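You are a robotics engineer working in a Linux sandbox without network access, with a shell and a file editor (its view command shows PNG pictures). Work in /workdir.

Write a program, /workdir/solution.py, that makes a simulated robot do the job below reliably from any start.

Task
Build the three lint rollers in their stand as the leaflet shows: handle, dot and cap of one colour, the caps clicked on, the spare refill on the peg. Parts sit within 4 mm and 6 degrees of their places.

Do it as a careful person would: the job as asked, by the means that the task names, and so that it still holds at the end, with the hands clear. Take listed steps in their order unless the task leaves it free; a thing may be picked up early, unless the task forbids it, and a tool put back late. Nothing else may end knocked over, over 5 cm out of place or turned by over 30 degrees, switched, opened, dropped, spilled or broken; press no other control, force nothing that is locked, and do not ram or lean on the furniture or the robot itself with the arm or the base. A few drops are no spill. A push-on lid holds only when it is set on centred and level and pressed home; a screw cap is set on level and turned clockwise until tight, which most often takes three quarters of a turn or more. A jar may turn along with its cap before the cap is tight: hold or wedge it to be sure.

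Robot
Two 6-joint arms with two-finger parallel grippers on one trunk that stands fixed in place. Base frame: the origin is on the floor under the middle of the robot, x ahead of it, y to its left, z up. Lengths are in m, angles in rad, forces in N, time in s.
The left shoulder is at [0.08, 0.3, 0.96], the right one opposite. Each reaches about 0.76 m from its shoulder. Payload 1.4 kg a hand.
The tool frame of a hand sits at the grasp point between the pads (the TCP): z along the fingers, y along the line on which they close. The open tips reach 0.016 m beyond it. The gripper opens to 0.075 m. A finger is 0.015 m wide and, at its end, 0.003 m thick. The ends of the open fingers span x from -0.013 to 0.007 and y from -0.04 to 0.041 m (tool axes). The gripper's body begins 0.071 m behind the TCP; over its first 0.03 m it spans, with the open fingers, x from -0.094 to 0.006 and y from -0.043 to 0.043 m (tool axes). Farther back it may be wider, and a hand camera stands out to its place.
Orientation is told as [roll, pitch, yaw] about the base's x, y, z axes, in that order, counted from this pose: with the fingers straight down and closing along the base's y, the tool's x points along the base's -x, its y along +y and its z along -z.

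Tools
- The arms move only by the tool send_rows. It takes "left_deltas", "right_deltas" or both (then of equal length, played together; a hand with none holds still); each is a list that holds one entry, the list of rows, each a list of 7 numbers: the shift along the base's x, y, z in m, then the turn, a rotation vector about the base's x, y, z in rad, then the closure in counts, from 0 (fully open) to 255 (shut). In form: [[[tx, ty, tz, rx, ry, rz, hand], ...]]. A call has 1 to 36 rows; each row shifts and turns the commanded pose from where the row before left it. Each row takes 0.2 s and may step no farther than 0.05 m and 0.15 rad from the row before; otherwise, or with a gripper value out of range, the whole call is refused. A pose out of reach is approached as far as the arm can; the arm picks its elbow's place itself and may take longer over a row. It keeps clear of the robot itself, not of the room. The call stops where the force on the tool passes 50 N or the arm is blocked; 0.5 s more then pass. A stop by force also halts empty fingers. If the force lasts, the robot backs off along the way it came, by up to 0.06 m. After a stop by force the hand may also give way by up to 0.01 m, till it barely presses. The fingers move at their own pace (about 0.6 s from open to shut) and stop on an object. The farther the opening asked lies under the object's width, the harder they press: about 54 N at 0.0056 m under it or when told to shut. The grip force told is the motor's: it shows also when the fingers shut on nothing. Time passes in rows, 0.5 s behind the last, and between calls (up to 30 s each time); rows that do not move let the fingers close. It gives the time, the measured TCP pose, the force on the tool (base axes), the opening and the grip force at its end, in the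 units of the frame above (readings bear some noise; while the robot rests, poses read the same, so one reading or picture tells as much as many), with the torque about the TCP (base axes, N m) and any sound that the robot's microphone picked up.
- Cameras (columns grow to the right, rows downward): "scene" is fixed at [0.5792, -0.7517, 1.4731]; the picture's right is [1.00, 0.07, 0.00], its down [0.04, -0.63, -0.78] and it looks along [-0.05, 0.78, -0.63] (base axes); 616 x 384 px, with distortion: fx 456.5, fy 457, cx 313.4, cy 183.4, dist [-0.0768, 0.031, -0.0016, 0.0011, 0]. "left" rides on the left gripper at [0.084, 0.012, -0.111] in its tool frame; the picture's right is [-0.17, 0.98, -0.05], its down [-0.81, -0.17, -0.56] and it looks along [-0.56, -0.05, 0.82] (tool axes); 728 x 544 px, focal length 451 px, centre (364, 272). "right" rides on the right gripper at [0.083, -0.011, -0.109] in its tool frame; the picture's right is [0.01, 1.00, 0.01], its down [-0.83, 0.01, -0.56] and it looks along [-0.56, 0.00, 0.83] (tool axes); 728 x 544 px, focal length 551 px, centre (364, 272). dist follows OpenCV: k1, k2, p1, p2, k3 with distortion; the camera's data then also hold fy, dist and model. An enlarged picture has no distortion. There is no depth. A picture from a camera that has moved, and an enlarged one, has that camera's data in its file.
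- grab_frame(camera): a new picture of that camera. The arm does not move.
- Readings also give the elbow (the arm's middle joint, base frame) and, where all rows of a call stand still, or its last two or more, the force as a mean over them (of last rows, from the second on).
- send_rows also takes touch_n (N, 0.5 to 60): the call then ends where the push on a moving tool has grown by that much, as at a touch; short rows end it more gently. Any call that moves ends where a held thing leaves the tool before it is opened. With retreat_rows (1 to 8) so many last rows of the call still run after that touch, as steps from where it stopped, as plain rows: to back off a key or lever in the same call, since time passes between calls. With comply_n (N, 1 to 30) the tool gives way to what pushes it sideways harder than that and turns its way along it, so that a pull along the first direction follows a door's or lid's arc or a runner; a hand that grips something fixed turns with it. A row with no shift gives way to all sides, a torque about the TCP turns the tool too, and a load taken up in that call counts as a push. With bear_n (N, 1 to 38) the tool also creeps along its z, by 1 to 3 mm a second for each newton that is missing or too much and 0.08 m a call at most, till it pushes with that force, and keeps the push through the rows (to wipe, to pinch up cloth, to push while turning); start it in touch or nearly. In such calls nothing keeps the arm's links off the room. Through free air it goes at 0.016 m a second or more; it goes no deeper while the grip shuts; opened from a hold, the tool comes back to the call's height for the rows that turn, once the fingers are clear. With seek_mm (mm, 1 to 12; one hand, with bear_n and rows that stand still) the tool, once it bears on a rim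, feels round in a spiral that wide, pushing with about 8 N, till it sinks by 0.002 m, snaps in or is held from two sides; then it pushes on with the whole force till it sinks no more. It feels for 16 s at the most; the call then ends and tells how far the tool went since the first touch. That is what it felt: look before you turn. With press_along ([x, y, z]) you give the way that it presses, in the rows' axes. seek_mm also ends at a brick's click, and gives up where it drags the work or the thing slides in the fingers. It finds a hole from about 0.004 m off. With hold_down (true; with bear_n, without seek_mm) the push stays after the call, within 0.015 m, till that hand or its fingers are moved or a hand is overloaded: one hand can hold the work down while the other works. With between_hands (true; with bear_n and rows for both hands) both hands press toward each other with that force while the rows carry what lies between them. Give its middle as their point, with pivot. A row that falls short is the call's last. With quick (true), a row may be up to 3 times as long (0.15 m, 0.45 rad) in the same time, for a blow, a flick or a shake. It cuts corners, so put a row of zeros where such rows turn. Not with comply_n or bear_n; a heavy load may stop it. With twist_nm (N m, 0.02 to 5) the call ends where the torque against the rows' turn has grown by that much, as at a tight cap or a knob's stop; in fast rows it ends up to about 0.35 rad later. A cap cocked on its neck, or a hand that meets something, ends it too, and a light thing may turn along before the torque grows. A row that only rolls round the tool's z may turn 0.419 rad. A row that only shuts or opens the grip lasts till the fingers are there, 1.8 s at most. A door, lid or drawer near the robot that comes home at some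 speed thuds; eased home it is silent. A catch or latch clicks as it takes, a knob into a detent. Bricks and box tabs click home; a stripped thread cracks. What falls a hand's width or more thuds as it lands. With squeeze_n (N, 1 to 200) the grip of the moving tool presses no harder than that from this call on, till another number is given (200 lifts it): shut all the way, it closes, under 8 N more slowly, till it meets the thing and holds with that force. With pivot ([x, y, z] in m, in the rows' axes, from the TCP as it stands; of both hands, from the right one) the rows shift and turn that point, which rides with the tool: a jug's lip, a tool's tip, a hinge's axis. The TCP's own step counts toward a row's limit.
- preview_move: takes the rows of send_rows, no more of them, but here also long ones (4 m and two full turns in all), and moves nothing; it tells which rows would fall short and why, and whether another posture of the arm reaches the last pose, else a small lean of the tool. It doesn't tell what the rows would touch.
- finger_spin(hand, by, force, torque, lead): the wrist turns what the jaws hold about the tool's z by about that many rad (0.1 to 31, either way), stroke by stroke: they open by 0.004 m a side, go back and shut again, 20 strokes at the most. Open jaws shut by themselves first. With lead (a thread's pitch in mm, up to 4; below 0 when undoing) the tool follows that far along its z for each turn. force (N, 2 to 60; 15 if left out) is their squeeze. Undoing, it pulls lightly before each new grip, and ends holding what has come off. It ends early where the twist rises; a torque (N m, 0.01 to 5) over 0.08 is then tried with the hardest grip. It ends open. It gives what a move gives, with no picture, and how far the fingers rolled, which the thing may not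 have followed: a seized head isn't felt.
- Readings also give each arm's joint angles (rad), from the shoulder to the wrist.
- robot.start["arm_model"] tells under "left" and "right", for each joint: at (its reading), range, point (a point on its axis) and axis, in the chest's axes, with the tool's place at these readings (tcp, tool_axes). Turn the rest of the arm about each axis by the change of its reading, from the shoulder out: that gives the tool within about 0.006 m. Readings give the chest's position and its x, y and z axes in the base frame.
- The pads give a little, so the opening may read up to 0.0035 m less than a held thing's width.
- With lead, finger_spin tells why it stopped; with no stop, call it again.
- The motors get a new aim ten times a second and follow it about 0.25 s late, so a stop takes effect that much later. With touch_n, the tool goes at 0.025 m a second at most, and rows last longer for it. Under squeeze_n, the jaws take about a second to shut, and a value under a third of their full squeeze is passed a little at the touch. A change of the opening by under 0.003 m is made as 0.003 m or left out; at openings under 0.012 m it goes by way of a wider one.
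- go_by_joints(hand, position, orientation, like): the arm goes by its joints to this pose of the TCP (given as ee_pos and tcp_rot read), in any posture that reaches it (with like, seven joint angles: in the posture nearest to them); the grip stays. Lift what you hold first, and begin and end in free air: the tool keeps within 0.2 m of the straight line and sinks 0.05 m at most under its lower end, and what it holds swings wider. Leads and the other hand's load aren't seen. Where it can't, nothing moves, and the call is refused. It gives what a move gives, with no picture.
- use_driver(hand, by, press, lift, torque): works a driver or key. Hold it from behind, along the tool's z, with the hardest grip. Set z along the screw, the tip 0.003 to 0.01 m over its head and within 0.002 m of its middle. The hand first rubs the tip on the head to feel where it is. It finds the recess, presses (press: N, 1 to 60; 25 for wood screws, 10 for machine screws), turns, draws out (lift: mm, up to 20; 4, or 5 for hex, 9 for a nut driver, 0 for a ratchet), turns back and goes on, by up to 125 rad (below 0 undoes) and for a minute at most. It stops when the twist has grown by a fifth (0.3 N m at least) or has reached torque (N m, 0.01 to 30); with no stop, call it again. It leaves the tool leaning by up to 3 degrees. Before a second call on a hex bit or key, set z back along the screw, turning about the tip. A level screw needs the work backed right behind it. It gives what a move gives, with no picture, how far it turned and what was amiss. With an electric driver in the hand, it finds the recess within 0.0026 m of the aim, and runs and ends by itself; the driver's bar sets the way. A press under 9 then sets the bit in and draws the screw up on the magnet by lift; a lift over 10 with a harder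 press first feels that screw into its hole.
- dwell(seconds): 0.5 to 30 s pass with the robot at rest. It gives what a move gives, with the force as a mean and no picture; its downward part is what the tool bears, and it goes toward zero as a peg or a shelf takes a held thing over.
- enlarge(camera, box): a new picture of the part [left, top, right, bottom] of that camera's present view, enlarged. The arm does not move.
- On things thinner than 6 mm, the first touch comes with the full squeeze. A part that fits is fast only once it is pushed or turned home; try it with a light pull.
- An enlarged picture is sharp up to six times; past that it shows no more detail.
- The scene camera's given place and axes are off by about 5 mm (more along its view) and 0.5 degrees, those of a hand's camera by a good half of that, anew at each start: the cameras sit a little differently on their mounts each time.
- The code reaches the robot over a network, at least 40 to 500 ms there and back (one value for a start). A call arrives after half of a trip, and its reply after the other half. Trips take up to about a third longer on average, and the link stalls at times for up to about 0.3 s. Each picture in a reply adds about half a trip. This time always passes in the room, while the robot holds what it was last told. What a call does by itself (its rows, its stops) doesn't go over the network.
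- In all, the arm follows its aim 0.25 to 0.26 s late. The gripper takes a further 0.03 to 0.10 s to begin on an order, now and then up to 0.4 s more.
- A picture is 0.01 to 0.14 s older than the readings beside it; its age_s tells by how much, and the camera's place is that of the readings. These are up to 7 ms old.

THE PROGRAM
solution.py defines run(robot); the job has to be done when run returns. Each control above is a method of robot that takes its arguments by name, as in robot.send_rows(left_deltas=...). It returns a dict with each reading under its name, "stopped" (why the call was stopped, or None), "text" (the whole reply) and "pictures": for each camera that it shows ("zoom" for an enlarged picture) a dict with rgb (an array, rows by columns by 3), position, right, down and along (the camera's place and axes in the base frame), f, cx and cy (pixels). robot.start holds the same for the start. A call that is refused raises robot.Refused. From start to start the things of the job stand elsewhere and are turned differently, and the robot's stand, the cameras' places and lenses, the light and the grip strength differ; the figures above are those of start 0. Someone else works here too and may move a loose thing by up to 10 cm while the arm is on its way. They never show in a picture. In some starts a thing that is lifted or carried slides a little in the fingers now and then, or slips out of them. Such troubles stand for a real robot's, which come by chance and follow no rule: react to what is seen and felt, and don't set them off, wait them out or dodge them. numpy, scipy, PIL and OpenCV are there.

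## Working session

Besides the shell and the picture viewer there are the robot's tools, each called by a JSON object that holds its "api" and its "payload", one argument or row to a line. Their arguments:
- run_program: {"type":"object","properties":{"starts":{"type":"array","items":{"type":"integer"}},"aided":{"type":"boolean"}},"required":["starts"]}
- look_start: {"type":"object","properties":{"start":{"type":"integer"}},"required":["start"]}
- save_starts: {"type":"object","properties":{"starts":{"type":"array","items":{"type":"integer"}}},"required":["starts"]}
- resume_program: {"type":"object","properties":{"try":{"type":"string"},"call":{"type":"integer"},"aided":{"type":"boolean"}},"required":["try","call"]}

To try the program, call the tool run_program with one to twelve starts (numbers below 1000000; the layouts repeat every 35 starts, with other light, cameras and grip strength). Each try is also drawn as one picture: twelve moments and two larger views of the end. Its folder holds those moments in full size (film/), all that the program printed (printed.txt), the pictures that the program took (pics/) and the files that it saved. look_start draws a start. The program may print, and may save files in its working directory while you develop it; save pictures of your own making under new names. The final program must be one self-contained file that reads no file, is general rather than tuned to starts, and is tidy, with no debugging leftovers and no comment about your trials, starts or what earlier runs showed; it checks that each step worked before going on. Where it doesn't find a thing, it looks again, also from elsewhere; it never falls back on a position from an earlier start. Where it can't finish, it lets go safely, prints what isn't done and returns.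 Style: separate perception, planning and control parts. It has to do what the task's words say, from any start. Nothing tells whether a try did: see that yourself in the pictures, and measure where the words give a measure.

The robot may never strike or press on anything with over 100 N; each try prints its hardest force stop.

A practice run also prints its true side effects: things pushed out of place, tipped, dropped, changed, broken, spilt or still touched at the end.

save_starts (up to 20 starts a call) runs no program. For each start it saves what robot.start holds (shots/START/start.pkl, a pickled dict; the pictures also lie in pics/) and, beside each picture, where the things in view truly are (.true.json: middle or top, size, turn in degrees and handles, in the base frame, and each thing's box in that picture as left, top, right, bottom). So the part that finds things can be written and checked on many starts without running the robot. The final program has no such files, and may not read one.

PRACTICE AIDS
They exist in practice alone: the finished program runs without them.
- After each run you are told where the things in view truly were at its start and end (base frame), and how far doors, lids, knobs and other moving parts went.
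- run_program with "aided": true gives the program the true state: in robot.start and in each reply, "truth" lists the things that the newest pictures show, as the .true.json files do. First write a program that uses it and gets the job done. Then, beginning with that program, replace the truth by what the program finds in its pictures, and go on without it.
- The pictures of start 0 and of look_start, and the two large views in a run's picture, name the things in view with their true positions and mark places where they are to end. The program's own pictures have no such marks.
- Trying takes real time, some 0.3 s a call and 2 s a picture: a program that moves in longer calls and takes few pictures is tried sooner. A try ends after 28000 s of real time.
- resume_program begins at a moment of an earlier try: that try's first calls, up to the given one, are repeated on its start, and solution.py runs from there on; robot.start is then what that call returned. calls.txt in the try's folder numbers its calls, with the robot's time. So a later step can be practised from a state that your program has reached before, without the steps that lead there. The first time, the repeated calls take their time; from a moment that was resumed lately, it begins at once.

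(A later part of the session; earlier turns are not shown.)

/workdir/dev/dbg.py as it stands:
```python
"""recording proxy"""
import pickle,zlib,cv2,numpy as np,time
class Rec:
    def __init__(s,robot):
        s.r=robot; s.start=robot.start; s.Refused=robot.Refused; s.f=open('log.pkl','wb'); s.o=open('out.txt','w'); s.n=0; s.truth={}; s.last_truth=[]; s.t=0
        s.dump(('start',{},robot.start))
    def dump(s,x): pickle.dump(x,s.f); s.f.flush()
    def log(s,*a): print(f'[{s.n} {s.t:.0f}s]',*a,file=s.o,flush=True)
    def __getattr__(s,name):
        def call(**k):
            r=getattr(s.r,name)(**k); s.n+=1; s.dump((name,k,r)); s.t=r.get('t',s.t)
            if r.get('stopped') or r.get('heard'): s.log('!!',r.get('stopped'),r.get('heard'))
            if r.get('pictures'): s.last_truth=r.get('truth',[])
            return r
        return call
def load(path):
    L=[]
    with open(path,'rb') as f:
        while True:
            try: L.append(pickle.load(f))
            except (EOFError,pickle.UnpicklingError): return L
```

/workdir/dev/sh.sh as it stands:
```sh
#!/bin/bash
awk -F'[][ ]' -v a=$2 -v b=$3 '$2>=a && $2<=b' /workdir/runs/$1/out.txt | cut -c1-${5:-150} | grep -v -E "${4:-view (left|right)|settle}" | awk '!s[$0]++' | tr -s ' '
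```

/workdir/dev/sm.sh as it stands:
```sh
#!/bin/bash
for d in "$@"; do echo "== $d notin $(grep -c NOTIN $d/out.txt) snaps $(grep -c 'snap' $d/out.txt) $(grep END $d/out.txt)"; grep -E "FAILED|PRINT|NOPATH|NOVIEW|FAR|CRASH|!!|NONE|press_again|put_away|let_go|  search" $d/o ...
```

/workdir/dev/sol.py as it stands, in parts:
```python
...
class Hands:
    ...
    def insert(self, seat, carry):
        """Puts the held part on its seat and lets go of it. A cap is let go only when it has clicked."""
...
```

{"api": "run_program", "payload": {
  "starts": [39,45,53,38,52,35,37,40,44,48,51],
  "aided": true
}}

```text
start 39: the program ran to its end; ended at 1707 s after 539 calls; force stops 0; side effects: none; picture: runs/018_start39/film.png
truly, at the start (base frame, m): orange roller handle middle [0.53, 0.069, 0.764], turned -96.0 degrees; roller drum middle [0.621, -0.471, 0.787], turned 92.0 degrees; lint refill middle [0.379, -0.405, 0.787], turned 60.0 degrees; teal roller handle middle [0.538, 0.14, 0.764], turned -96.0 degrees; roller drum middle [0.505, -0.345, 0.787], turned -87.0 degrees; lint refill middle [0.385, -0.332, 0.787], turned -103.0 degrees; blue roller handle middle [0.546, 0.211, 0.764], turned -96.0 degrees; roller drum middle [0.605, -0.365, 0.787], turned 59.0 degrees; lint refill middle [0.517, -0.419, 0.787], turned -140.0 degrees; lint refill middle [0.6, -0.435, 0.787], turned 173.0 degrees; orange end cap middle [0.445, -0.249, 0.747], turned 142.0 degrees; teal end cap middle [0.45, -0.083, 0.747], turned -174.0 degrees; blue end cap middle [0.44, 0.017, 0.747], turned -5.0 degrees; dispatch carton front flap middle [0.246, -0.744, 0.718], turned to 6.0 degrees (shut -90.0, open 60.0); folded blue t-shirt middle [0.55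, -0.612, 0.762]; folded blue t-shirt middle [0.543, -0.606, 0.743]
truly, at the end (base frame, m): orange roller handle middle [0.574, -0.013, 0.85], turned -61.0 degrees; lint refill middle [0.56, -0.146, 0.894], turned 23.0 degrees; teal roller handle middle [0.567, -0.079, 0.85], turned -89.0 degrees; lint refill middle [0.568, -0.078, 0.894], turned -81.0 degrees; blue roller handle middle [0.559, -0.146, 0.85], turned -109.0 degrees; lint refill middle [0.551, -0.211, 0.798], turned -66.0 degrees; lint refill middle [0.574, -0.013, 0.894], turned -112.0 degrees; orange end cap middle [0.574, -0.013, 0.95], turned 111.0 degrees; teal end cap middle [0.567, -0.079, 0.95], turned -174.0 degrees; blue end cap middle [0.559, -0.146, 0.95], turned -28.0 degrees; label middle [0.595, 0.372, 0.809], turned -96.0 degrees; roller stand middle [0.558, -0.112, 0.766], turned -96.0 degrees
truly, parts that move: dispatch carton front flap turns from -90 (shut) to 60 (open) degrees: 6 at the start, 6 to 6 on the way, 6 at the end

start 45: the program ran to its end; ended at 1415 s after 477 calls; force stops 0; side effects: none; picture: runs/018_start45/film.png
truly, at the start (base frame, m): orange roller handle middle [0.566, 0.074, 0.778], turned -94.0 degrees; roller drum middle [0.513, -0.349, 0.801], turned 113.0 degrees; lint refill middle [0.519, -0.272, 0.801], turned 44.0 degrees; teal roller handle middle [0.571, 0.146, 0.778], turned -94.0 degrees; roller drum middle [0.633, -0.282, 0.801], turned 67.0 degrees; lint refill middle [0.466, -0.427, 0.801], turned -129.0 degrees; blue roller handle middle [0.576, 0.217, 0.778], turned -94.0 degrees; roller drum middle [0.719, -0.466, 0.795], turned 78.0 degrees; lint refill middle [0.586, -0.415, 0.801],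 turned 53.0 degrees; lint refill middle [0.731, -0.326, 0.798], turned 79.0 degrees; orange end cap middle [0.721, -0.191, 0.76], turned -64.0 degrees; teal end cap middle [0.475, -0.105, 0.761], turned 7.0 degrees; blue end cap middle [0.477, 0.029, 0.761], turned 18.0 degrees; folded blue t-shirt middle [0.533, -0.597, 0.777]; folded blue t-shirt middle [0.527, -0.592, 0.757]; dispatch carton front flap middle [0.366, -0.81, 0.734], turned to 6.0 degrees (shut -90.0, open 60.0)
truly, at the end (base frame, m): orange roller handle middle [0.615, -0.006, 0.864], turned -109.0 degrees; lint refill middle [0.606, -0.14, 0.908], turned 87.0 degrees; teal roller handle middle [0.61, -0.072, 0.864], turned -89.0 degrees; lint refill middle [0.601, -0.205, 0.812], turned -40.0 degrees; blue roller handle middle [0.606, -0.139, 0.864], turned -110.0 degrees; lint refill middle [0.615, -0.005, 0.908], turned 115.0 degrees; lint refill middle [0.61, -0.073, 0.908], turned 110.0 degrees; orange end cap middle [0.615, -0.006, 0.964], turned -57.0 degrees; teal end cap middle [0.61, -0.073, 0.964], turned 14.0 degrees; blue end cap middle [0.606, -0.139, 0.964], turned 8.0 degrees; label middle [0.619, 0.38, 0.823], turned -94.0 degrees
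truly, parts that move: dispatch carton front flap turns from -90 (shut) to 60 (open) degrees: 6 at the start, 6 to 6 on the way, 6 at the end

start 53: the program ran to its end; ended at 1363 s after 483 calls; force stops 0; side effects: none; picture: runs/018_start53/film.png
truly, at the start (base frame, m): orange roller handle middle [0.424, 0.219, 0.765], turned -87.0 degrees; roller drum middle [0.347, -0.24, 0.788], turned 66.0 degrees; lint refill middle [0.418, -0.336, 0.788], turned -165.0 degrees; teal roller handle middle [0.428, 0.149, 0.765], turned -87.0 degrees; roller drum middle [0.641, -0.372, 0.782], turned 56.0 degrees; lint refill middle [0.367, -0.37, 0.788], turned -29.0 degrees; blue roller handle middle [0.421, 0.29, 0.765], turned -87.0 degrees; roller drum middle [0.495, -0.332, 0.788], turned -174.0 degrees; lint refill middle [0.632, -0.217, 0.785], turned -123.0 degrees; lint refill middle [0.446, -0.245, 0.788], turned -20.0 degrees; orange end cap middle [0.327, -0.148, 0.748], turned -162.0 degrees; teal end cap middle [0.36, 0.089, 0.748], turned -156.0 degrees; blue end cap middle [0.404, -0.022, 0.748], turned 15.0 degrees; folded blue t-shirt middle [0.512, -0.519, 0.764]; folded blue t-shirt middle [0.505, -0.514, 0.745]; roller parts board middle [0.456, -0.024, 0.75], turned -87.0 degrees
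truly, at the end (base frame, m): orange roller handle middle [0.484, 0.076, 0.85], turned -165.0 degrees; lint refill middle [0.49, -0.056, 0.893], turned -179.0 degrees; teal roller handle middle [0.488, 0.01, 0.85], turned -84.0 degrees; lint refill middle [0.495, -0.121, 0.799], turned -14.0 degrees; blue roller handle middle [0.491, -0.056, 0.85], turned -128.0 degrees; lint refill middle [0.484, 0.076, 0.893], turned -100.0 degrees; lint refill middle [0.487, 0.011, 0.893], turned 4.0 degrees; orange end cap middle [0.484, 0.076, 0.949], turned -125.0 degrees; teal end cap middle [0.488, 0.01, 0.949], turned -172.0 degrees; blue end cap middle [0.491, -0.056, 0.949], turned 22.0 degrees; label middle [0.443, 0.461, 0.811], turned -87.0 degrees; label feeder middle [0.498, 0.463, 0.773], turned -87.0 degrees; folded blue t-shirt middle [0.512, -0.519, 0.764]; folded blue t-shirt middle [0.505, -0.514, 0.745]

start 38: the program ran to its end; ended at 2010 s after 590 calls; force stops 0; side effects: none; picture: runs/018_start38/film.png
truly, at the start (base frame, m): orange roller handle middle [0.565, 0.314, 0.768], turned -90.0 degrees; roller drum middle [0.659, -0.215, 0.791], turned -54.0 degrees; lint refill middle [0.437, -0.261, 0.791], turned -38.0 degrees; teal roller handle middle [0.565, 0.242, 0.768], turned -90.0 degrees; roller drum middle [0.544, -0.245, 0.791], turned -76.0 degrees; lint refill middle [0.615, -0.246, 0.791], turned 53.0 degrees; blue roller handle middle [0.566, 0.387, 0.768], turned -90.0 degrees; roller drum middle [0.574, -0.187, 0.791], turned 155.0 degrees; lint refill middle [0.47, -0.186, 0.791], turned -120.0 degrees; lint refill middle [0.723, -0.241, 0.791], turned -178.0 degrees; orange end cap middle [0.697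, -0.023, 0.751], turned 100.0 degrees; teal end cap middle [0.494, 0.19, 0.751], turned 7.0 degrees; blue end cap middle [0.501, 0.061, 0.751], turned 180.0 degrees; folded blue t-shirt middle [0.623, -0.433, 0.766]; folded blue t-shirt middle [0.616, -0.429, 0.747]; roller parts board middle [0.583, 0.063, 0.753], turned -90.0 degrees
truly, at the end (base frame, m): orange roller handle middle [0.618, 0.164, 0.855], turned -117.0 degrees; lint refill middle [0.617, 0.096, 0.899], turned -7.0 degrees; teal roller handle middle [0.617, 0.096, 0.855], turned -119.0 degrees; lint refill middle [0.618, 0.028, 0.899], turned 67.0 degrees; blue roller handle middle [0.617, 0.029, 0.855], turned -146.0 degrees; lint refill middle [0.617, 0.164, 0.899], turned -82.0 degrees; lint refill middle [0.615, -0.039, 0.803], turned -156.0 degrees; orange end cap middle [0.618, 0.164, 0.956], turned 104.0 degrees; teal end cap middle [0.617, 0.096, 0.956], turned -23.0 degrees; blue end cap middle [0.617, 0.029, 0.956], turned -180.0 degrees; folded blue t-shirt middle [0.623, -0.433, 0.766]; label middle [0.598, 0.548, 0.813], turned -90.0 degrees

start 52: the program ran to its end; ended at 1611 s after 506 calls; force stops 0; side effects: none; picture: runs/018_start52/film.png
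truly, at the start (base frame, m): orange roller handle middle [0.523, 0.186, 0.773], turned -94.0 degrees; roller drum middle [0.385, -0.232, 0.797], turned -8.0 degrees; lint refill middle [0.39, -0.38, 0.797], turned 14.0 degrees; teal roller handle middle [0.527, 0.124, 0.77], turned -86.0 degrees; roller drum middle [0.712, -0.395, 0.759], turned 86.0 degrees; lint refill middle [0.489, -0.401, 0.797], turned -15.0 degrees; blue roller handle middle [0.529, 0.26, 0.773], turned -94.0 degrees; roller drum middle [0.428, -0.338, 0.797], turned 112.0 degrees; lint refill middle [0.575, -0.327, 0.797], turned 116.0 degrees; lint refill middle [0.733, -0.357, 0.767], turned 70.0 degrees; orange end cap middle [0.658, -0.184, 0.755], turned 133.0 degrees; teal end cap middle [0.433, -0.082, 0.755], turned 123.0 degrees; blue end cap middle [0.421, -0.006, 0.755], turned -30.0 degrees; folded blue t-shirt middle [0.504, -0.583, 0.771]; folded blue t-shirt middle [0.499, -0.577, 0.751]; label middle [0.572, 0.413, 0.817], turned -94.0 degrees
truly, at the end (base frame, m): orange roller handle middle [0.567, 0.03, 0.862], turned -73.0 degrees; lint refill middle [0.557, -0.108, 0.907], turned 111.0 degrees; teal roller handle middle [0.561, -0.038, 0.862], turned -69.0 degrees; lint refill middle [0.561, -0.039, 0.907], turned 68.0 degrees; blue roller handle middle [0.556, -0.107, 0.862], turned -110.0 degrees; lint refill middle [0.567, 0.031, 0.907], turned 170.0 degrees; lint refill middle [0.551, -0.176, 0.808], turned 73.0 degrees; orange end cap middle [0.567, 0.03, 0.965], turned 126.0 degrees; teal end cap middle [0.561, -0.038, 0.965], turned 145.0 degrees; blue end cap middle [0.556, -0.107, 0.965], turned -39.0 degrees; label middle [0.572, 0.413, 0.817],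 turned -94.0 degrees; label feeder middle [0.626, 0.409, 0.779], turned -94.0 degrees; roller stand middle [0.554, -0.072, 0.775], turned -94.0 degrees; folded blue t-shirt middle [0.504, -0.583, 0.771]

start 35: the program ran to its end; ended at 1418 s after 483 calls; force stops 0; side effects: none; picture: runs/018_start35/film.png
truly, at the start (base frame, m): orange roller handle middle [0.512, 0.278, 0.769], turned -88.0 degrees; roller drum middle [0.471, -0.151, 0.792], turned 138.0 degrees; lint refill middle [0.495, -0.252, 0.792], turned -40.0 degrees; teal roller handle middle [0.515, 0.205, 0.769], turned -88.0 degrees; roller drum middle [0.543, -0.178, 0.792], turned -132.0 degrees; lint refill middle [0.529, -0.302, 0.792], turned 165.0 degrees; blue roller handle middle [0.509, 0.351, 0.769], turned -88.0 degrees; roller drum middle [0.72, -0.189, 0.786], turned 168.0 degrees; lint refill middle [0.568, -0.255, 0.792], turned -124.0 degrees; lint refill middle [0.691, -0.284, 0.792], turned 43.0 degrees; orange end cap middle [0.42, -0.085, 0.751], turned -150.0 degrees; teal end cap middle [0.444, 0.022, 0.751], turned 123.0 degrees; blue end cap middle [0.484, 0.134, 0.751], turned 90.0 degrees; folded blue t-shirt middle [0.571, -0.476, 0.767]; folded blue t-shirt middle [0.563, -0.472, 0.747]; roller parts board middle [0.542, 0.024, 0.753], turned -88.0 degrees
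truly, at the end (base frame, m): orange roller handle middle [0.572, 0.129, 0.857], turned -58.0 degrees; lint refill middle [0.572, 0.13, 0.902], turned -8.0 degrees; teal roller handle middle [0.575, 0.06, 0.857], turned -77.0 degrees; lint refill middle [0.574, 0.059, 0.902], turned 179.0 degrees; blue roller handle middle [0.578, -0.008, 0.857], turned -88.0 degrees; lint refill middle [0.58, -0.076, 0.804], turned -87.0 degrees; lint refill middle [0.577, -0.008, 0.902], turned 65.0 degrees; orange end cap middle [0.572, 0.129, 0.96], turned -112.0 degrees; teal end cap middle [0.575, 0.06, 0.96], turned 130.0 degrees; blue end cap middle [0.578, -0.008, 0.96], turned 81.0 degrees; label middle [0.533, 0.509, 0.813], turned -88.0 degrees; folded blue t-shirt middle [0.571, -0.476, 0.767]; folded blue t-shirt middle [0.563, -0.472, 0.747]

start 37: the program ran to its end; ended at 1522 s after 504 calls; force stops 0; side effects: none; picture: runs/018_start37/film.png
truly, at the start (base frame, m): orange roller handle middle [0.437, 0.194, 0.761], turned -84.0 degrees; roller drum middle [0.386, -0.405, 0.787], turned 8.0 degrees; lint refill middle [0.325, -0.412, 0.787], turned -23.0 degrees; teal roller handle middle [0.435, 0.111, 0.763], turned -91.0 degrees; roller drum middle [0.662, -0.274, 0.75], turned -95.0 degrees; lint refill middle [0.62, -0.395, 0.783], turned 89.0 degrees; blue roller handle middle [0.44, 0.267, 0.761], turned -83.0 degrees; roller drum middle [0.377, -0.351, 0.787], turned -109.0 degrees; lint refill middle [0.46, -0.357, 0.787], turned -145.0 degrees; lint refill middle [0.547, -0.358, 0.787], turned 100.0 degrees; orange end cap middle [0.403, 0.02, 0.746], turned -137.0 degrees; teal end cap middle [0.367, -0.077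, 0.746], turned 139.0 degrees; blue end cap middle [0.587, -0.125, 0.746], turned -26.0 degrees; folded blue t-shirt middle [0.435, -0.578, 0.761]; folded blue t-shirt middle [0.429, -0.572, 0.742]; roller parts board middle [0.451, -0.07, 0.748], turned -91.0 degrees
truly, at the end (base frame, m): orange roller handle middle [0.487, 0.032, 0.851], turned -151.0 degrees; lint refill middle [0.483, -0.173, 0.798], turned 0.0 degrees; teal roller handle middle [0.486, -0.036, 0.851], turned -91.0 degrees; lint refill middle [0.487, 0.031, 0.896], turned 129.0 degrees; blue roller handle middle [0.484, -0.105, 0.851], turned -135.0 degrees; lint refill middle [0.482, -0.105, 0.896], turned -86.0 degrees; lint refill middle [0.485, -0.037, 0.896], turned 136.0 degrees; orange end cap middle [0.487, 0.032, 0.953], turned -130.0 degrees; teal end cap middle [0.486, -0.036, 0.953], turned 168.0 degrees; blue end cap middle [0.484, -0.105, 0.953], turned -34.0 degrees; label middle [0.473, 0.415, 0.808], turned -91.0 degrees; label feeder middle [0.528, 0.414, 0.77], turned -91.0 degrees; folded blue t-shirt middle [0.435, -0.578, 0.761]; roller stand middle [0.48, -0.07, 0.765], turned -91.0 degrees; roller parts board middle [0.451, -0.07, 0.748], turned -91.0 degrees; folded blue t-shirt middle [0.429, -0.572, 0.742]

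start 40: the program ran to its end; ended at 1671 s after 526 calls; force stops 0; side effects: none; picture: runs/018_start40/film.png
truly, at the start (base frame, m): orange roller handle middle [0.501, 0.067, 0.774], turned -96.0 degrees; roller drum middle [0.519, -0.423, 0.797], turned 147.0 degrees; lint refill middle [0.371, -0.379, 0.797], turned 51.0 degrees; teal roller handle middle [0.508, 0.136, 0.774], turned -96.0 degrees; roller drum middle [0.39, -0.272, 0.797], turned 31.0 degrees; lint refill middle [0.421, -0.403, 0.797], turned 84.0 degrees; blue roller handle middle [0.516, 0.204, 0.774], turned -96.0 degrees; roller drum middle [0.645, -0.362, 0.791], turned 94.0 degrees; lint refill middle [0.56, -0.356, 0.797], turned 96.0 degrees; lint refill middle [0.583, -0.44, 0.797], turned 150.0 degrees; orange end cap middle [0.466, -0.027, 0.758], turned -145.0 degrees; teal end cap middle [0.626, -0.172, 0.758], turned -41.0 degrees; blue end cap middle [0.443, -0.089, 0.758], turned -155.0 degrees; folded blue t-shirt middle [0.484, -0.604, 0.774]; folded blue t-shirt middle [0.481, -0.596, 0.755]; roller parts board middle [0.503, -0.105, 0.76], turned -96.0 degrees
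truly, at the end (base frame, m): orange roller handle middle [0.544, -0.012, 0.858], turned -65.0 degrees; lint refill middle [0.524, -0.205, 0.808], turned 43.0 degrees; teal roller handle middle [0.538, -0.076, 0.858], turned -90.0 degrees; lint refill middle [0.53, -0.141, 0.9], turned 143.0 degrees; blue roller handle middle [0.531, -0.141, 0.858], turned -138.0 degrees; lint refill middle [0.537, -0.077, 0.9], turned 135.0 degrees; lint refill middle [0.544, -0.013, 0.9], turned 174.0 degrees; orange end cap middle [0.544, -0.012, 0.955], turned -138.0 degrees; teal end cap middle [0.538, -0.076, 0.955], turned -48.0 degrees; blue end cap middle [0.531, -0.141, 0.955], turned -148.0 degrees; label middle [0.564, 0.376, 0.821], turned -96.0 degrees; label feeder middle [0.618, 0.37, 0.782], turned -96.0 degrees; roller stand middle [0.53, -0.108, 0.776], turned -96.0 degrees; roller parts board middle [0.503, -0.105, 0.76], turned -96.0 degrees; folded blue t-shirt middle [0.484, -0.604, 0.774]

start 44: the program ran to its end; ended at 1324 s after 450 calls; force stops 0; side effects: none; picture: runs/018_start44/film.png
truly, at the start (base frame, m): orange roller handle middle [0.516, 0.127, 0.775], turned -95.0 degrees; roller drum middle [0.445, -0.214, 0.798], turned 142.0 degrees; lint refill middle [0.383, -0.384, 0.798], turned 164.0 degrees; teal roller handle middle [0.53, 0.269, 0.775], turned -95.0 degrees; roller drum middle [0.621, -0.292, 0.798], turned 33.0 degrees; lint refill middle [0.44, -0.363, 0.798], turned 90.0 degrees; blue roller handle middle [0.523, 0.198, 0.775], turned -95.0 degrees; roller drum middle [0.724, -0.256, 0.763], turned -89.0 degrees; lint refill middle [0.537, -0.281, 0.798], turned -77.0 degrees; lint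 refill middle [0.563, -0.352, 0.798], turned -53.0 degrees; orange end cap middle [0.421, 0.03, 0.758], turned -76.0 degrees; teal end cap middle [0.626, -0.125, 0.758], turned 56.0 degrees; blue end cap middle [0.443, -0.019, 0.758], turned -87.0 degrees; folded blue t-shirt middle [0.457, -0.546, 0.774]; folded blue t-shirt middle [0.45, -0.542, 0.754]; label middle [0.576, 0.432, 0.82], turned -95.0 degrees
truly, at the end (base frame, m): orange roller handle middle [0.561, 0.046, 0.861], turned -78.0 degrees; lint refill middle [0.548, -0.085, 0.904], turned 135.0 degrees; teal roller handle middle [0.556, -0.019, 0.861], turned -147.0 degrees; lint refill middle [0.543, -0.151, 0.809], turned 91.0 degrees; blue roller handle middle [0.549, -0.086, 0.861], turned -88.0 degrees; lint refill middle [0.556, -0.019, 0.904], turned -55.0 degrees; lint refill middle [0.562, 0.046, 0.904], turned -48.0 degrees; orange end cap middle [0.561, 0.046, 0.96], turned -54.0 degrees; teal end cap middle [0.556, -0.019, 0.96], turned 48.0 degrees; blue end cap middle [0.549, -0.086, 0.96], turned -93.0 degrees; label middle [0.576, 0.432, 0.82], turned -95.0 degrees; folded blue t-shirt middle [0.457, -0.546, 0.774]; folded blue t-shirt middle [0.45, -0.542, 0.754]; label feeder middle [0.631, 0.427, 0.782], turned -95.0 degrees

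start 48: the program ran to its end; ended at 1549 s after 539 calls; force stops 0; side effects: none; picture: runs/018_start48/film.png
truly, at the start (base frame, m): orange roller handle middle [0.512, 0.21, 0.772], turned -94.0 degrees; roller drum middle [0.5, -0.379, 0.795], turned 148.0 degrees; lint refill middle [0.366, -0.27, 0.795], turned 131.0 degrees; teal roller handle middle [0.507, 0.139, 0.772], turned -94.0 degrees; roller drum middle [0.426, -0.294, 0.795], turned 30.0 degrees; lint refill middle [0.407, -0.35, 0.795], turned 17.0 degrees; blue roller handle middle [0.517, 0.282, 0.772], turned -94.0 degrees; roller drum middle [0.55, -0.257, 0.795], turned -112.0 degrees; lint refill middle [0.668, -0.266, 0.792], turned -6.0 degrees; lint refill middle [0.63, -0.328, 0.795], turned -131.0 degrees; orange end cap middle [0.66, -0.17, 0.754], turned 164.0 degrees; teal end cap middle [0.446, 0.055, 0.755], turned -78.0 degrees; blue end cap middle [0.427, -0.011, 0.755], turned 25.0 degrees; folded blue t-shirt middle [0.521, -0.539, 0.77]; folded blue t-shirt middle [0.513, -0.535, 0.751]; roller parts board middle [0.515, -0.039, 0.757], turned -94.0 degrees
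truly, at the end (base frame, m): orange roller handle middle [0.554, 0.058, 0.858], turned -64.0 degrees; lint refill middle [0.55, -0.009, 0.902], turned 177.0 degrees; teal roller handle middle [0.55, -0.008, 0.858], turned -100.0 degrees; lint refill middle [0.542, -0.142, 0.806], turned 145.0 degrees; blue roller handle middle [0.545, -0.075, 0.858], turned -93.0 degrees; lint refill middle [0.546, -0.075, 0.902], turned 17.0 degrees; lint refill middle [0.554, 0.058, 0.902], turned -94.0 degrees; orange end cap middle [0.554, 0.058, 0.958], turned -158.0 degrees; teal end cap middle [0.55, -0.008, 0.958], turned -77.0 degrees; blue end cap middle [0.545, -0.075, 0.958], turned 25.0 degrees; label middle [0.558, 0.444, 0.817], turned -94.0 degrees; folded blue t-shirt middle [0.521, -0.539, 0.77]; folded blue t-shirt middle [0.513, -0.535, 0.751]; label feeder middle [0.613, 0.44, 0.779], turned -94.0 degrees
truly, parts that move: dispatch carton front flap turns from -90 (shut) to 60 (open) degrees: 6 at the start, 6 to 6 on the way, 6 at the end

start 51: the program ran to its end; ended at 1261 s after 462 calls; force stops 0; side effects: none; picture: runs/018_start51/film.png
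truly, at the start (base frame, m): orange roller handle middle [0.557, 0.147, 0.766], turned -95.0 degrees; roller drum middle [0.405, -0.262, 0.789], turned 114.0 degrees; lint refill middle [0.661, -0.332, 0.789], turned -33.0 degrees; teal roller handle middle [0.551, 0.075, 0.766], turned -95.0 degrees; roller drum middle [0.411, -0.415, 0.789], turned -10.0 degrees; lint refill middle [0.537, -0.284, 0.789], turned 122.0 degrees; blue roller handle middle [0.563, 0.218, 0.766], turned -95.0 degrees; roller drum middle [0.603, -0.291, 0.789], turned 120.0 degrees; lint refill middle [0.499, -0.377, 0.789], turned -90.0 degrees; lint refill middle [0.573, -0.371, 0.789], turned 164.0 degrees; orange end cap middle [0.465, -0.094, 0.749], turned 71.0 degrees; teal end cap middle [0.461, -0.009, 0.749], turned -12.0 degrees; blue end cap middle [0.45, -0.205, 0.749], turned -72.0 degrees; folded blue t-shirt middle [0.505, -0.607, 0.765]; folded blue t-shirt middle [0.501, -0.6, 0.745]; roller parts board middle [0.556, -0.102, 0.751], turned -95.0 degrees
truly, at the end (base frame, m): orange roller handle middle [0.597, -0.005, 0.853], turned -116.0 degrees; roller drum middle [0.597, -0.005, 0.896], turned 143.0 degrees; lint refill middle [0.596, -0.005, 0.896], turned -42.0 degrees; teal roller handle middle [0.592, -0.072, 0.853], turned -79.0 degrees; roller drum middle [0.591, -0.072, 0.896], turned -37.0 degrees; lint refill middle [0.585, -0.138, 0.896], turned 150.0 degrees; blue roller handle middle [0.586, -0.139, 0.853], turned -102.0 degrees; roller drum middle [0.585, -0.138, 0.896], turned 134.0 degrees; lint refill middle [0.581, -0.205, 0.801], turned -59.0 degrees; lint refill middle [0.591, -0.072, 0.896], turned -170.0 degrees; orange end cap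 middle [0.597, -0.005, 0.953], turned 100.0 degrees; teal end cap middle [0.592, -0.072, 0.953], turned -12.0 degrees; blue end cap middle [0.586, -0.139, 0.953], turned -35.0 degrees; label middle [0.608, 0.38, 0.811], turned -95.0 degrees
```

```bash
cd /workdir && cp -r dev/src dev/src_018 && dev/sm.sh runs/018_*
```

```text
== runs/018_start35 notin 0 snaps 3 [483 1418s] END real 1671 cpu 100 done 13 MB 249
== runs/018_start37 notin 0 snaps 3 [504 1522s] END real 1935 cpu 133 done 13 MB 245
[338 1040s] PRINT the left cap: the cap is not seen between the fingers
[345 1062s] PRINT the left cap: a cap is no longer where it was
[345 1062s]   search 
[459 1384s] !! stopped in row 10 (right hand): the arm was blocked; the commanded pose is now the measured one snap
[466 1402s] PRINT the right cap: the right arm stopped (stopped in row 10 (right hand): the arm was blocked; the commanded pose is
== runs/018_start38 notin 0 snaps 3 [590 2009s] END real 2624 cpu 379 done 13 MB 236
== runs/018_start39 notin 0 snaps 3 [539 1707s] END real 1887 cpu 132 done 13 MB 245
[263 837s] PRINT the right drum: a pose is out of reach
[263 837s]   put_away 
[310 982s] PRINT the left refill: a refill is no longer where it was
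[310 982s]   search 
== runs/018_start40 notin 0 snaps 3 [526 1670s] END real 1900 cpu 144 done 13 MB 389
[387 1218s] !! stopped in row 10 (right hand): the arm was blocked; the commanded pose is now the measured one snap
[389 1223s] PRINT the middle cap: the right arm stopped (row 1 (row 1: the arm can't take that pose from this posture; short by 0.
[389 1223s]   search 
[391 1236s]     travel right 1 [ -6.6  -1.9 -17.6] FAR
== runs/018_start44 notin 0 snaps 3 [450 1324s] END real 1693 cpu 123 done 13 MB 242
== runs/018_start45 notin 0 snaps 3 [477 1414s] END real 1834 cpu 162 done 13 MB 246
[337 1018s] PRINT the left cap: the cap has shifted
[367 1102s] !! stopped in row 10 (right hand): the arm was blocked; the commanded pose is now the measured one snap
[374 1120s] PRINT the left cap: the right arm stopped (stopped in row 10 (right hand): the arm was blocked; the commanded pose is 
== runs/018_start48 notin 0 snaps 3 [539 1549s] END real 1903 cpu 155 done 13 MB 232
[268 771s]   NOPATH left [ 0.96   0.812  1.248 -0.029  1.054 -0.202]
[315 944s] PRINT the right refill: a refill is no longer where it was
[315 944s]   search 
[328 979s] PRINT the right refill: the refill has shifted
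[425 1224s] PRINT the middle cap: the right arm stopped (row 1 (row 1: the arm would meet the other arm; short by 0.012 m and 0.03
[427 1234s]     travel right 1 [-31.2 -17.5 -38.3] FAR
[428 1234s] PRINT the middle cap: the cap has slid in the fingers
== runs/018_start51 notin 0 snaps 3 [462 1261s] END real 1658 cpu 163 done 13 MB 240
== runs/018_start52 notin 0 snaps 3 [506 1611s] END real 1956 cpu 143 done 13 MB 238
[362 1166s] PRINT the left cap: a refill is no longer where it was
[362 1166s]   search 
== runs/018_start53 notin 0 snaps 3 [483 1363s] END real 1599 cpu 127 done 13 MB 235
[194 567s]   NOPATH left [ 1.049  0.708  1.382  0.08   1.527 -0.075]
```

```bash
cd /workdir && dev/sh.sh 018_start39 248 272 "view (left|right)|settle|slide" 130; echo; dev/sh.sh 018_start40 372 392 "view (left|right)|settle|offset|pic" 230; echo; dev/sh.sh 018_start48 402 436 "view (left|right)" 200; echo;  dev/sh.sh 018_start37 440 466 "view (left|right)|offset|pic|travel" 130
```

```text
[248 797s] travel right 2 [-2.2 -1.3 -2.5]
[250 797s] pic scene r2 c13
[250 797s] pic right d7
[250 797s] grasp 
[252 802s] pic right r4 d7
[254 807s] pic right r4 d7
[257 816s] close 0.0442 16.1
[259 821s] pic right r4
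[259 821s] set_down 
[261 834s] travel right 4 [ 1.5 -3.9 3.8]
[262 834s] pic right r4 d6
[263 837s] PRINT the right drum: a pose is out of reach
[263 837s] put_away 
[263 837s] set_down 
[265 848s] travel right 3 [-1.4 1.3 2.6]
[266 848s] pic right r4

[372 1173s] line_up 
[373 1178s] travel left 1 [ 0.3 0.4 -0.4]
[375 1182s] slide [-0.4 -0. 0.6] F [-0.2, 0.3, -0.5]
[377 1189s] travel left 1 [-0.1 -0.9 -0.8]
[380 1198s] slide [0.6 1.8 1.4] F [-3.6, -1.5, -1.9]
[381 1201s] slide [3.4 1.9 4.7] F [-0.8, -0.2, 0.2]
[381 1201s] enter ok 0.0 0.0
[383 1205s] press 6 [-0.6 -1.1 -0.5] F [-1.4, 0.2, 6.7]
[384 1208s] press 12 [-3.7 -2.3 -3.7] F [-1.6, -2.0, 10.7]
[385 1211s] press 18 [-4.6 -2.1 -6.2] F [-0.2, 0.3, 16.2]
[386 1214s] press 23 [ -7.8 -3. -14.5] F [0.2, -0.3, 20.1]
[387 1218s] !! stopped in row 10 (right hand): the arm was blocked; the commanded pose is now the measured one snap
[388 1220s] press 0 [-1.9 -0.7 -0.6] F [-3.7, -2.0, 0.5]
[389 1223s] PRINT the middle cap: the right arm stopped (row 1 (row 1: the arm can't take that pose from this posture; short by 0.0 m and 0.052 rad))
[389 1223s] search 
[390 1229s] travel left 1 [0.2 0. 0.1]
[391 1236s] travel right 1 [ -6.6 -1.9 -17.6] FAR
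[392 1241s] travel right 1 [-0.3 -1. 0.8]

[402 1166s] pic right s0 h8 c11 c12
[403 1169s] settle [-0.9 -0.4 -1.4]
[404 1172s] slide [0.1 0.1 2.5] F [0.6, 0.9, 1.4]
[405 1173s] close 0.023 53.7
[406 1176s] slide [ 0.2 0.4 -4.3] F [1.7, 0.7, -0.8]
[406 1176s] settle [ 0.2 0.4 -4.3]
[407 1176s] pic right s0 h8 h10 c11 c12
[407 1176s] plan c12 right cost 3.9 take None put 3.9 pitch 50 h 12 rel 0.0 GOAL
[409 1187s] travel right 3 [ 0.4 -0.2 3.1]
[410 1187s] pic right r1 r2 r14 c12 c13
[410 1187s] line_up 
[411 1192s] travel left 1 [ 1. 0.9 -1.1]
[412 1192s] pic left h9 r1 r2 r3 r14 c12 c13 err [-0.9 0.4]
[413 1195s] slide [ 0.3 -0.2 -4.9] F [-0.1, -0.9, -0.2]
[414 1195s] pic left h9 r1 r2 r3 r14 c12 c13 err [-1.3 0.8]
[415 1203s] travel left 2 [-0.8 -2.2 2.8]
[416 1203s] pic left r1 r2 r14 c12 c13 err [-1.1 0.3]
[416 1203s] settle [ 1.4 -0.1 -0.3]
[417 1207s] slide [ 0.9 0.9 -0.9] F [0.0, 0.6, -0.1]
[417 1207s] offset [-0.4 -0. 1. ] sunk 5.9
[417 1207s] enter ok 0.0 0.0
[418 1207s] pic left r1 r14 c12 c13 err [-0.1 1. ]
[418 1207s] offset [-0.7 0.9 1.2] sunk 5.8
[419 1210s] press 6 [ 0.2 0.6 -1.1] F [2.4, 0.9, 7.0]
[419 1210s] offset [-0.4 1.5 -1.1] sunk 8.1
[421 1212s] offset [-1.4 1.7 -2.4] sunk 9.4
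[422 1215s] slide [ -9.1 -7.8 -33.7] F [5.7, 3.0, 3.1]
[425 1224s] settle [-28.2 -15.8 -38. ]
[425 1224s] PRINT the middle cap: the right arm stopped (row 1 (row 1: the arm would meet the other arm; short by 0.012 m and 0.035 rad))
[425 1224s] plan c12 right cost 4.2 take None put 4.2 pitch 51 h 12 rel 0.0 GOAL
[426 1230s] travel left 1 [-1.1 -0.4 -3.1]
[427 1234s] travel right 1 [-31.2 -17.5 -38.3] FAR
[428 1234s] pic right s0 h8 h9 r1 r2 r14 c12 c13 MOVED c12:0.7mm,18.0d
[428 1234s] PRINT the middle cap: the cap has slid in the fingers
[428 1234s] plan c12 right cost 7.9 take None put 1.7 pitch 69 h 13 rel 0.0 TABLE
[428 1234s] set_down 
[430 1254s] travel right 3 [ 0.4 -0.5 -5.1]
[431 1254s] pic right s0 c11 c12
[432 1257s] slide [-0.5 -0.5 0.9] F [-0.2, 0.4, 0.9]
[433 1260s] settle [-1.4 -0.1 -0.7]
[434 1263s] slide [2.1 0.4 1.3] F [2.8, 2.2, -0.3]
[436 1268s] slide [ 0.7 -0.2 -2.8] F [1.4, 0.5, -2.1]
[436 1268s] settle [ 0.7 -0.2 -2.8]
[436 1268s] is_there c12

[442 1335s] line_up 
[445 1344s] slide [0.2 0.7 1.6] F [-1.8, -0.7, -1.0]
[451 1362s] settle [ 0.2 -0.8 0.2]
[452 1366s] slide [-0.1 -1.1 0.5] F [-0.3, 0.0, -0.4]
[453 1369s] slide [2.5 0.6 4.3] F [-1.3, -1.0, 0.2]
[453 1369s] enter ok 0.0 0.0
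[455 1373s] press 6 [-0.5 -0.8 0.1] F [-1.4, -0.3, 6.3]
[456 1375s] press 12 [-1.5 -3. -2.2] F [0.3, -0.5, 12.3]
[457 1378s] press 18 [-3.4 -3.6 -5.7] F [0.2, -0.7, 16.6]
[458 1381s] press 23 [ -4.9 -4.4 -11.3] F [-0.7, 1.0, 20.9]
[459 1384s] !! stopped in row 10 (right hand): the arm was blocked; the commanded pose is now the measured one snap
[460 1387s] press 0 [ 0. -1.1 0.1] F [1.7, 1.9, 1.1]
[462 1392s] slide [ -9. -6.7 -15. ] F [1.2, 0.2, -1.6]
[465 1402s] settle [-5.7 -3.8 -4.6]
[466 1402s] PRINT the right cap: the right arm stopped (stopped in row 10 (right hand): the arm was blocked; the commanded pose is
[466 1402s] DONE the right cap
[466 1402s] FILL the spare refill
[466 1402s] plan r4 right cost 1.0 take 0.7 put 0.3 pitch 48 h 34 rel 0.002 GOAL
```

```bash
cd /workdir && cat > solution.py <<'E'
import numpy as np, sys
sys.path.insert(0,'/workdir/dev')
import dbg
def run(robot):
    def show(tag,r): print(tag,r['t'],r['left_ee_pos'],r['left_tcp_rot'],r['left_ft_force'],r['stopped'],{k:v for k,v in r.items() if 'reach' in k},list(r.get('pictures',{}))); return r
    def mv(d,n=6,c=255): return show('mv',robot.send_rows(left_deltas=[[[*(np.array(d)/n),0,0,0,c]]*n+[[0,0,0,0,0,0,c]]*2]))
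    def sync(r):
        try:
            x=robot.go_by_joints(hand='left',position=r['left_ee_pos'],orientation=r['left_tcp_rot'],like=r['left_joint angles']); print(sorted(set(x)^set(r)), x['text'][:100].replace('\n','|')); return show('sync',x)
        except robot.Refused as e: print('refused',e); return r
    r=mv([0.02,0.0,-0.1]); r=sync(r); r=sync(r)
    p=robot.preview_move(left_deltas=[[[0.04,0,0,0,0,0,255]]*20]); print({k:v for k,v in p.items() if k!='truth'})
    p=robot.preview_move(left_deltas=[[[0.001,0,0,0,0,0,255]]*20]); print({k:v for k,v in p.items() if k!='truth'})
    r=mv([0,0,-0.1],10); r=mv([0,0,-0.03],10); r=sync(r); r=mv([0,0,0.04]); r=mv([0,0,0.1])
E
```

```text
(no output)
```

{"api": "run_program", "payload": {
  "starts": [0],
  "aided": true
}}

```text
start 0: the program ran to its end; ended at 17 s after 10 calls; force stops 0; side effects: none; picture: runs/019_start0/film.png
truly, at the start (base frame, m): orange roller handle middle [0.511, 0.278, 0.769], turned -88.0 degrees; roller drum middle [0.471, -0.151, 0.792], turned 138.0 degrees; lint refill middle [0.496, -0.252, 0.792], turned -40.0 degrees; teal roller handle middle [0.514, 0.205, 0.769], turned -88.0 degrees; roller drum middle [0.543, -0.178, 0.792], turned -132.0 degrees; lint refill middle [0.529, -0.302, 0.792], turned 165.0 degrees; blue roller handle middle [0.508, 0.352, 0.769], turned -88.0 degrees; roller drum middle [0.721, -0.189, 0.786], turned 168.0 degrees; lint refill middle [0.569, -0.255, 0.792], turned -124.0 degrees; lint refill middle [0.691, -0.284, 0.792], turned 43.0 degrees; orange end cap middle [0.42, -0.085, 0.751], turned -150.0 degrees; teal end cap middle [0.444, 0.022, 0.751], turned 123.0 degrees; blue end cap middle [0.484,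 0.134, 0.751], turned 90.0 degrees; label middle [0.533, 0.51, 0.813], turned -88.0 degrees; folded blue t-shirt middle [0.571, -0.476, 0.767]; folded blue t-shirt middle [0.564, -0.471, 0.747]
truly, at the end (base frame, m): orange roller handle middle [0.511, 0.278, 0.769], turned -88.0 degrees; roller drum middle [0.471, -0.151, 0.792], turned 138.0 degrees; lint refill middle [0.496, -0.252, 0.792], turned -40.0 degrees; teal roller handle middle [0.514, 0.205, 0.769], turned -88.0 degrees; roller drum middle [0.543, -0.178, 0.792], turned -132.0 degrees; lint refill middle [0.529, -0.302, 0.792], turned 165.0 degrees; blue roller handle middle [0.508, 0.352, 0.769], turned -88.0 degrees; roller drum middle [0.721, -0.189, 0.786], turned 168.0 degrees; lint refill middle [0.569, -0.255, 0.792], turned -124.0 degrees; lint refill middle [0.691, -0.284, 0.792], turned 43.0 degrees; orange end cap middle [0.42, -0.085, 0.751], turned -150.0 degrees; teal end cap middle [0.444, 0.022, 0.751], turned 123.0 degrees; blue end cap middle [0.484, 0.134, 0.751], turned 90.0 degrees; label middle [0.533, 0.51, 0.813], turned -88.0 degrees; label feeder middle [0.588, 0.512, 0.775], turned -88.0 degrees; folded blue t-shirt middle [0.571, -0.476, 0.767]
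mv 2.3 [0.3733, 0.2993, 0.868] [-0.009, -0.017, 0.002] [-0.4, 0.3, 1.3] None {} []
["left joints allow a turn about the tool's z of", 'left_mean force', 'right_mean force'] t: 3.3|left_ee_pos: [0.3732, 0.2994, 0.8682]|left_tcp_rot: [-0.009, -0.017, 0.002]|left_ft_force: [-
sync 3.3 [0.3732, 0.2994, 0.8682] [-0.009, -0.017, 0.002] [-0.3, 0.4, 0.0] None {} []
[] t: 4.3|left_ee_pos: [0.3733, 0.2993, 0.8682]|left_tcp_rot: [-0.009, -0.017, 0.002]|left_ft_force: [0
sync 4.3 [0.3733, 0.2993, 0.8682] [-0.009, -0.017, 0.002] [0.6, -0.9, 0.1] None {} []
{'stopped': None, 'text': 'left hand would fall short: row 5, 6, 7, 8, 9, 10, 11, 12, 13, 14, 15, 16, 17, 18, 19, 20 (row 5: joint 4 at its end (1 is at the shoulder); short by 0.042 m and 0.0 rad; no clear posture reaches the last pose from here)', 'left hand would fall short': 'row 5, 6, 7, 8, 9, 10, 11, 12, 13, 14, 15, 16, 17, 18, 19, 20 (row 5: joint 4 at its end (1 is at the shoulder); short by 0.042 m and 0.0 rad; no clear posture reaches the last pose from here)', 'pictures': {}}
{'stopped': None, 'text': 'every row is in reach', 'every row is in reach': '', 'pictures': {}}
mv 8.1 [0.3765, 0.2989, 0.7722] [-0.009, -0.03, 0.0] [-0.4, -0.8, 0.7] None {} []
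mv 11.3 [0.377, 0.2992, 0.7577] [-0.009, -0.028, 0.002] [-3.4, -1.2, 12.5] None {} []
["left joints allow a turn about the tool's z of", 'left_mean force', 'right_mean force'] t: 12.3|left_ee_pos: [0.3771, 0.3, 0.7585]|left_tcp_rot: [-0.009, -0.028, 0.003]|left_ft_force: [1.6
sync 12.3 [0.3771, 0.3, 0.7585] [-0.009, -0.028, 0.003] [1.6, -0.9, -0.3] None {} []
mv 14.8 [0.3711, 0.2985, 0.7924] [-0.009, -0.012, 0.0] [-0.2, -0.1, -1.1] None {} []
mv 17.1 [0.3755, 0.2989, 0.8897] [-0.009, -0.011, 0.0] [-1.8, -0.5, -1.3] None {} []
```

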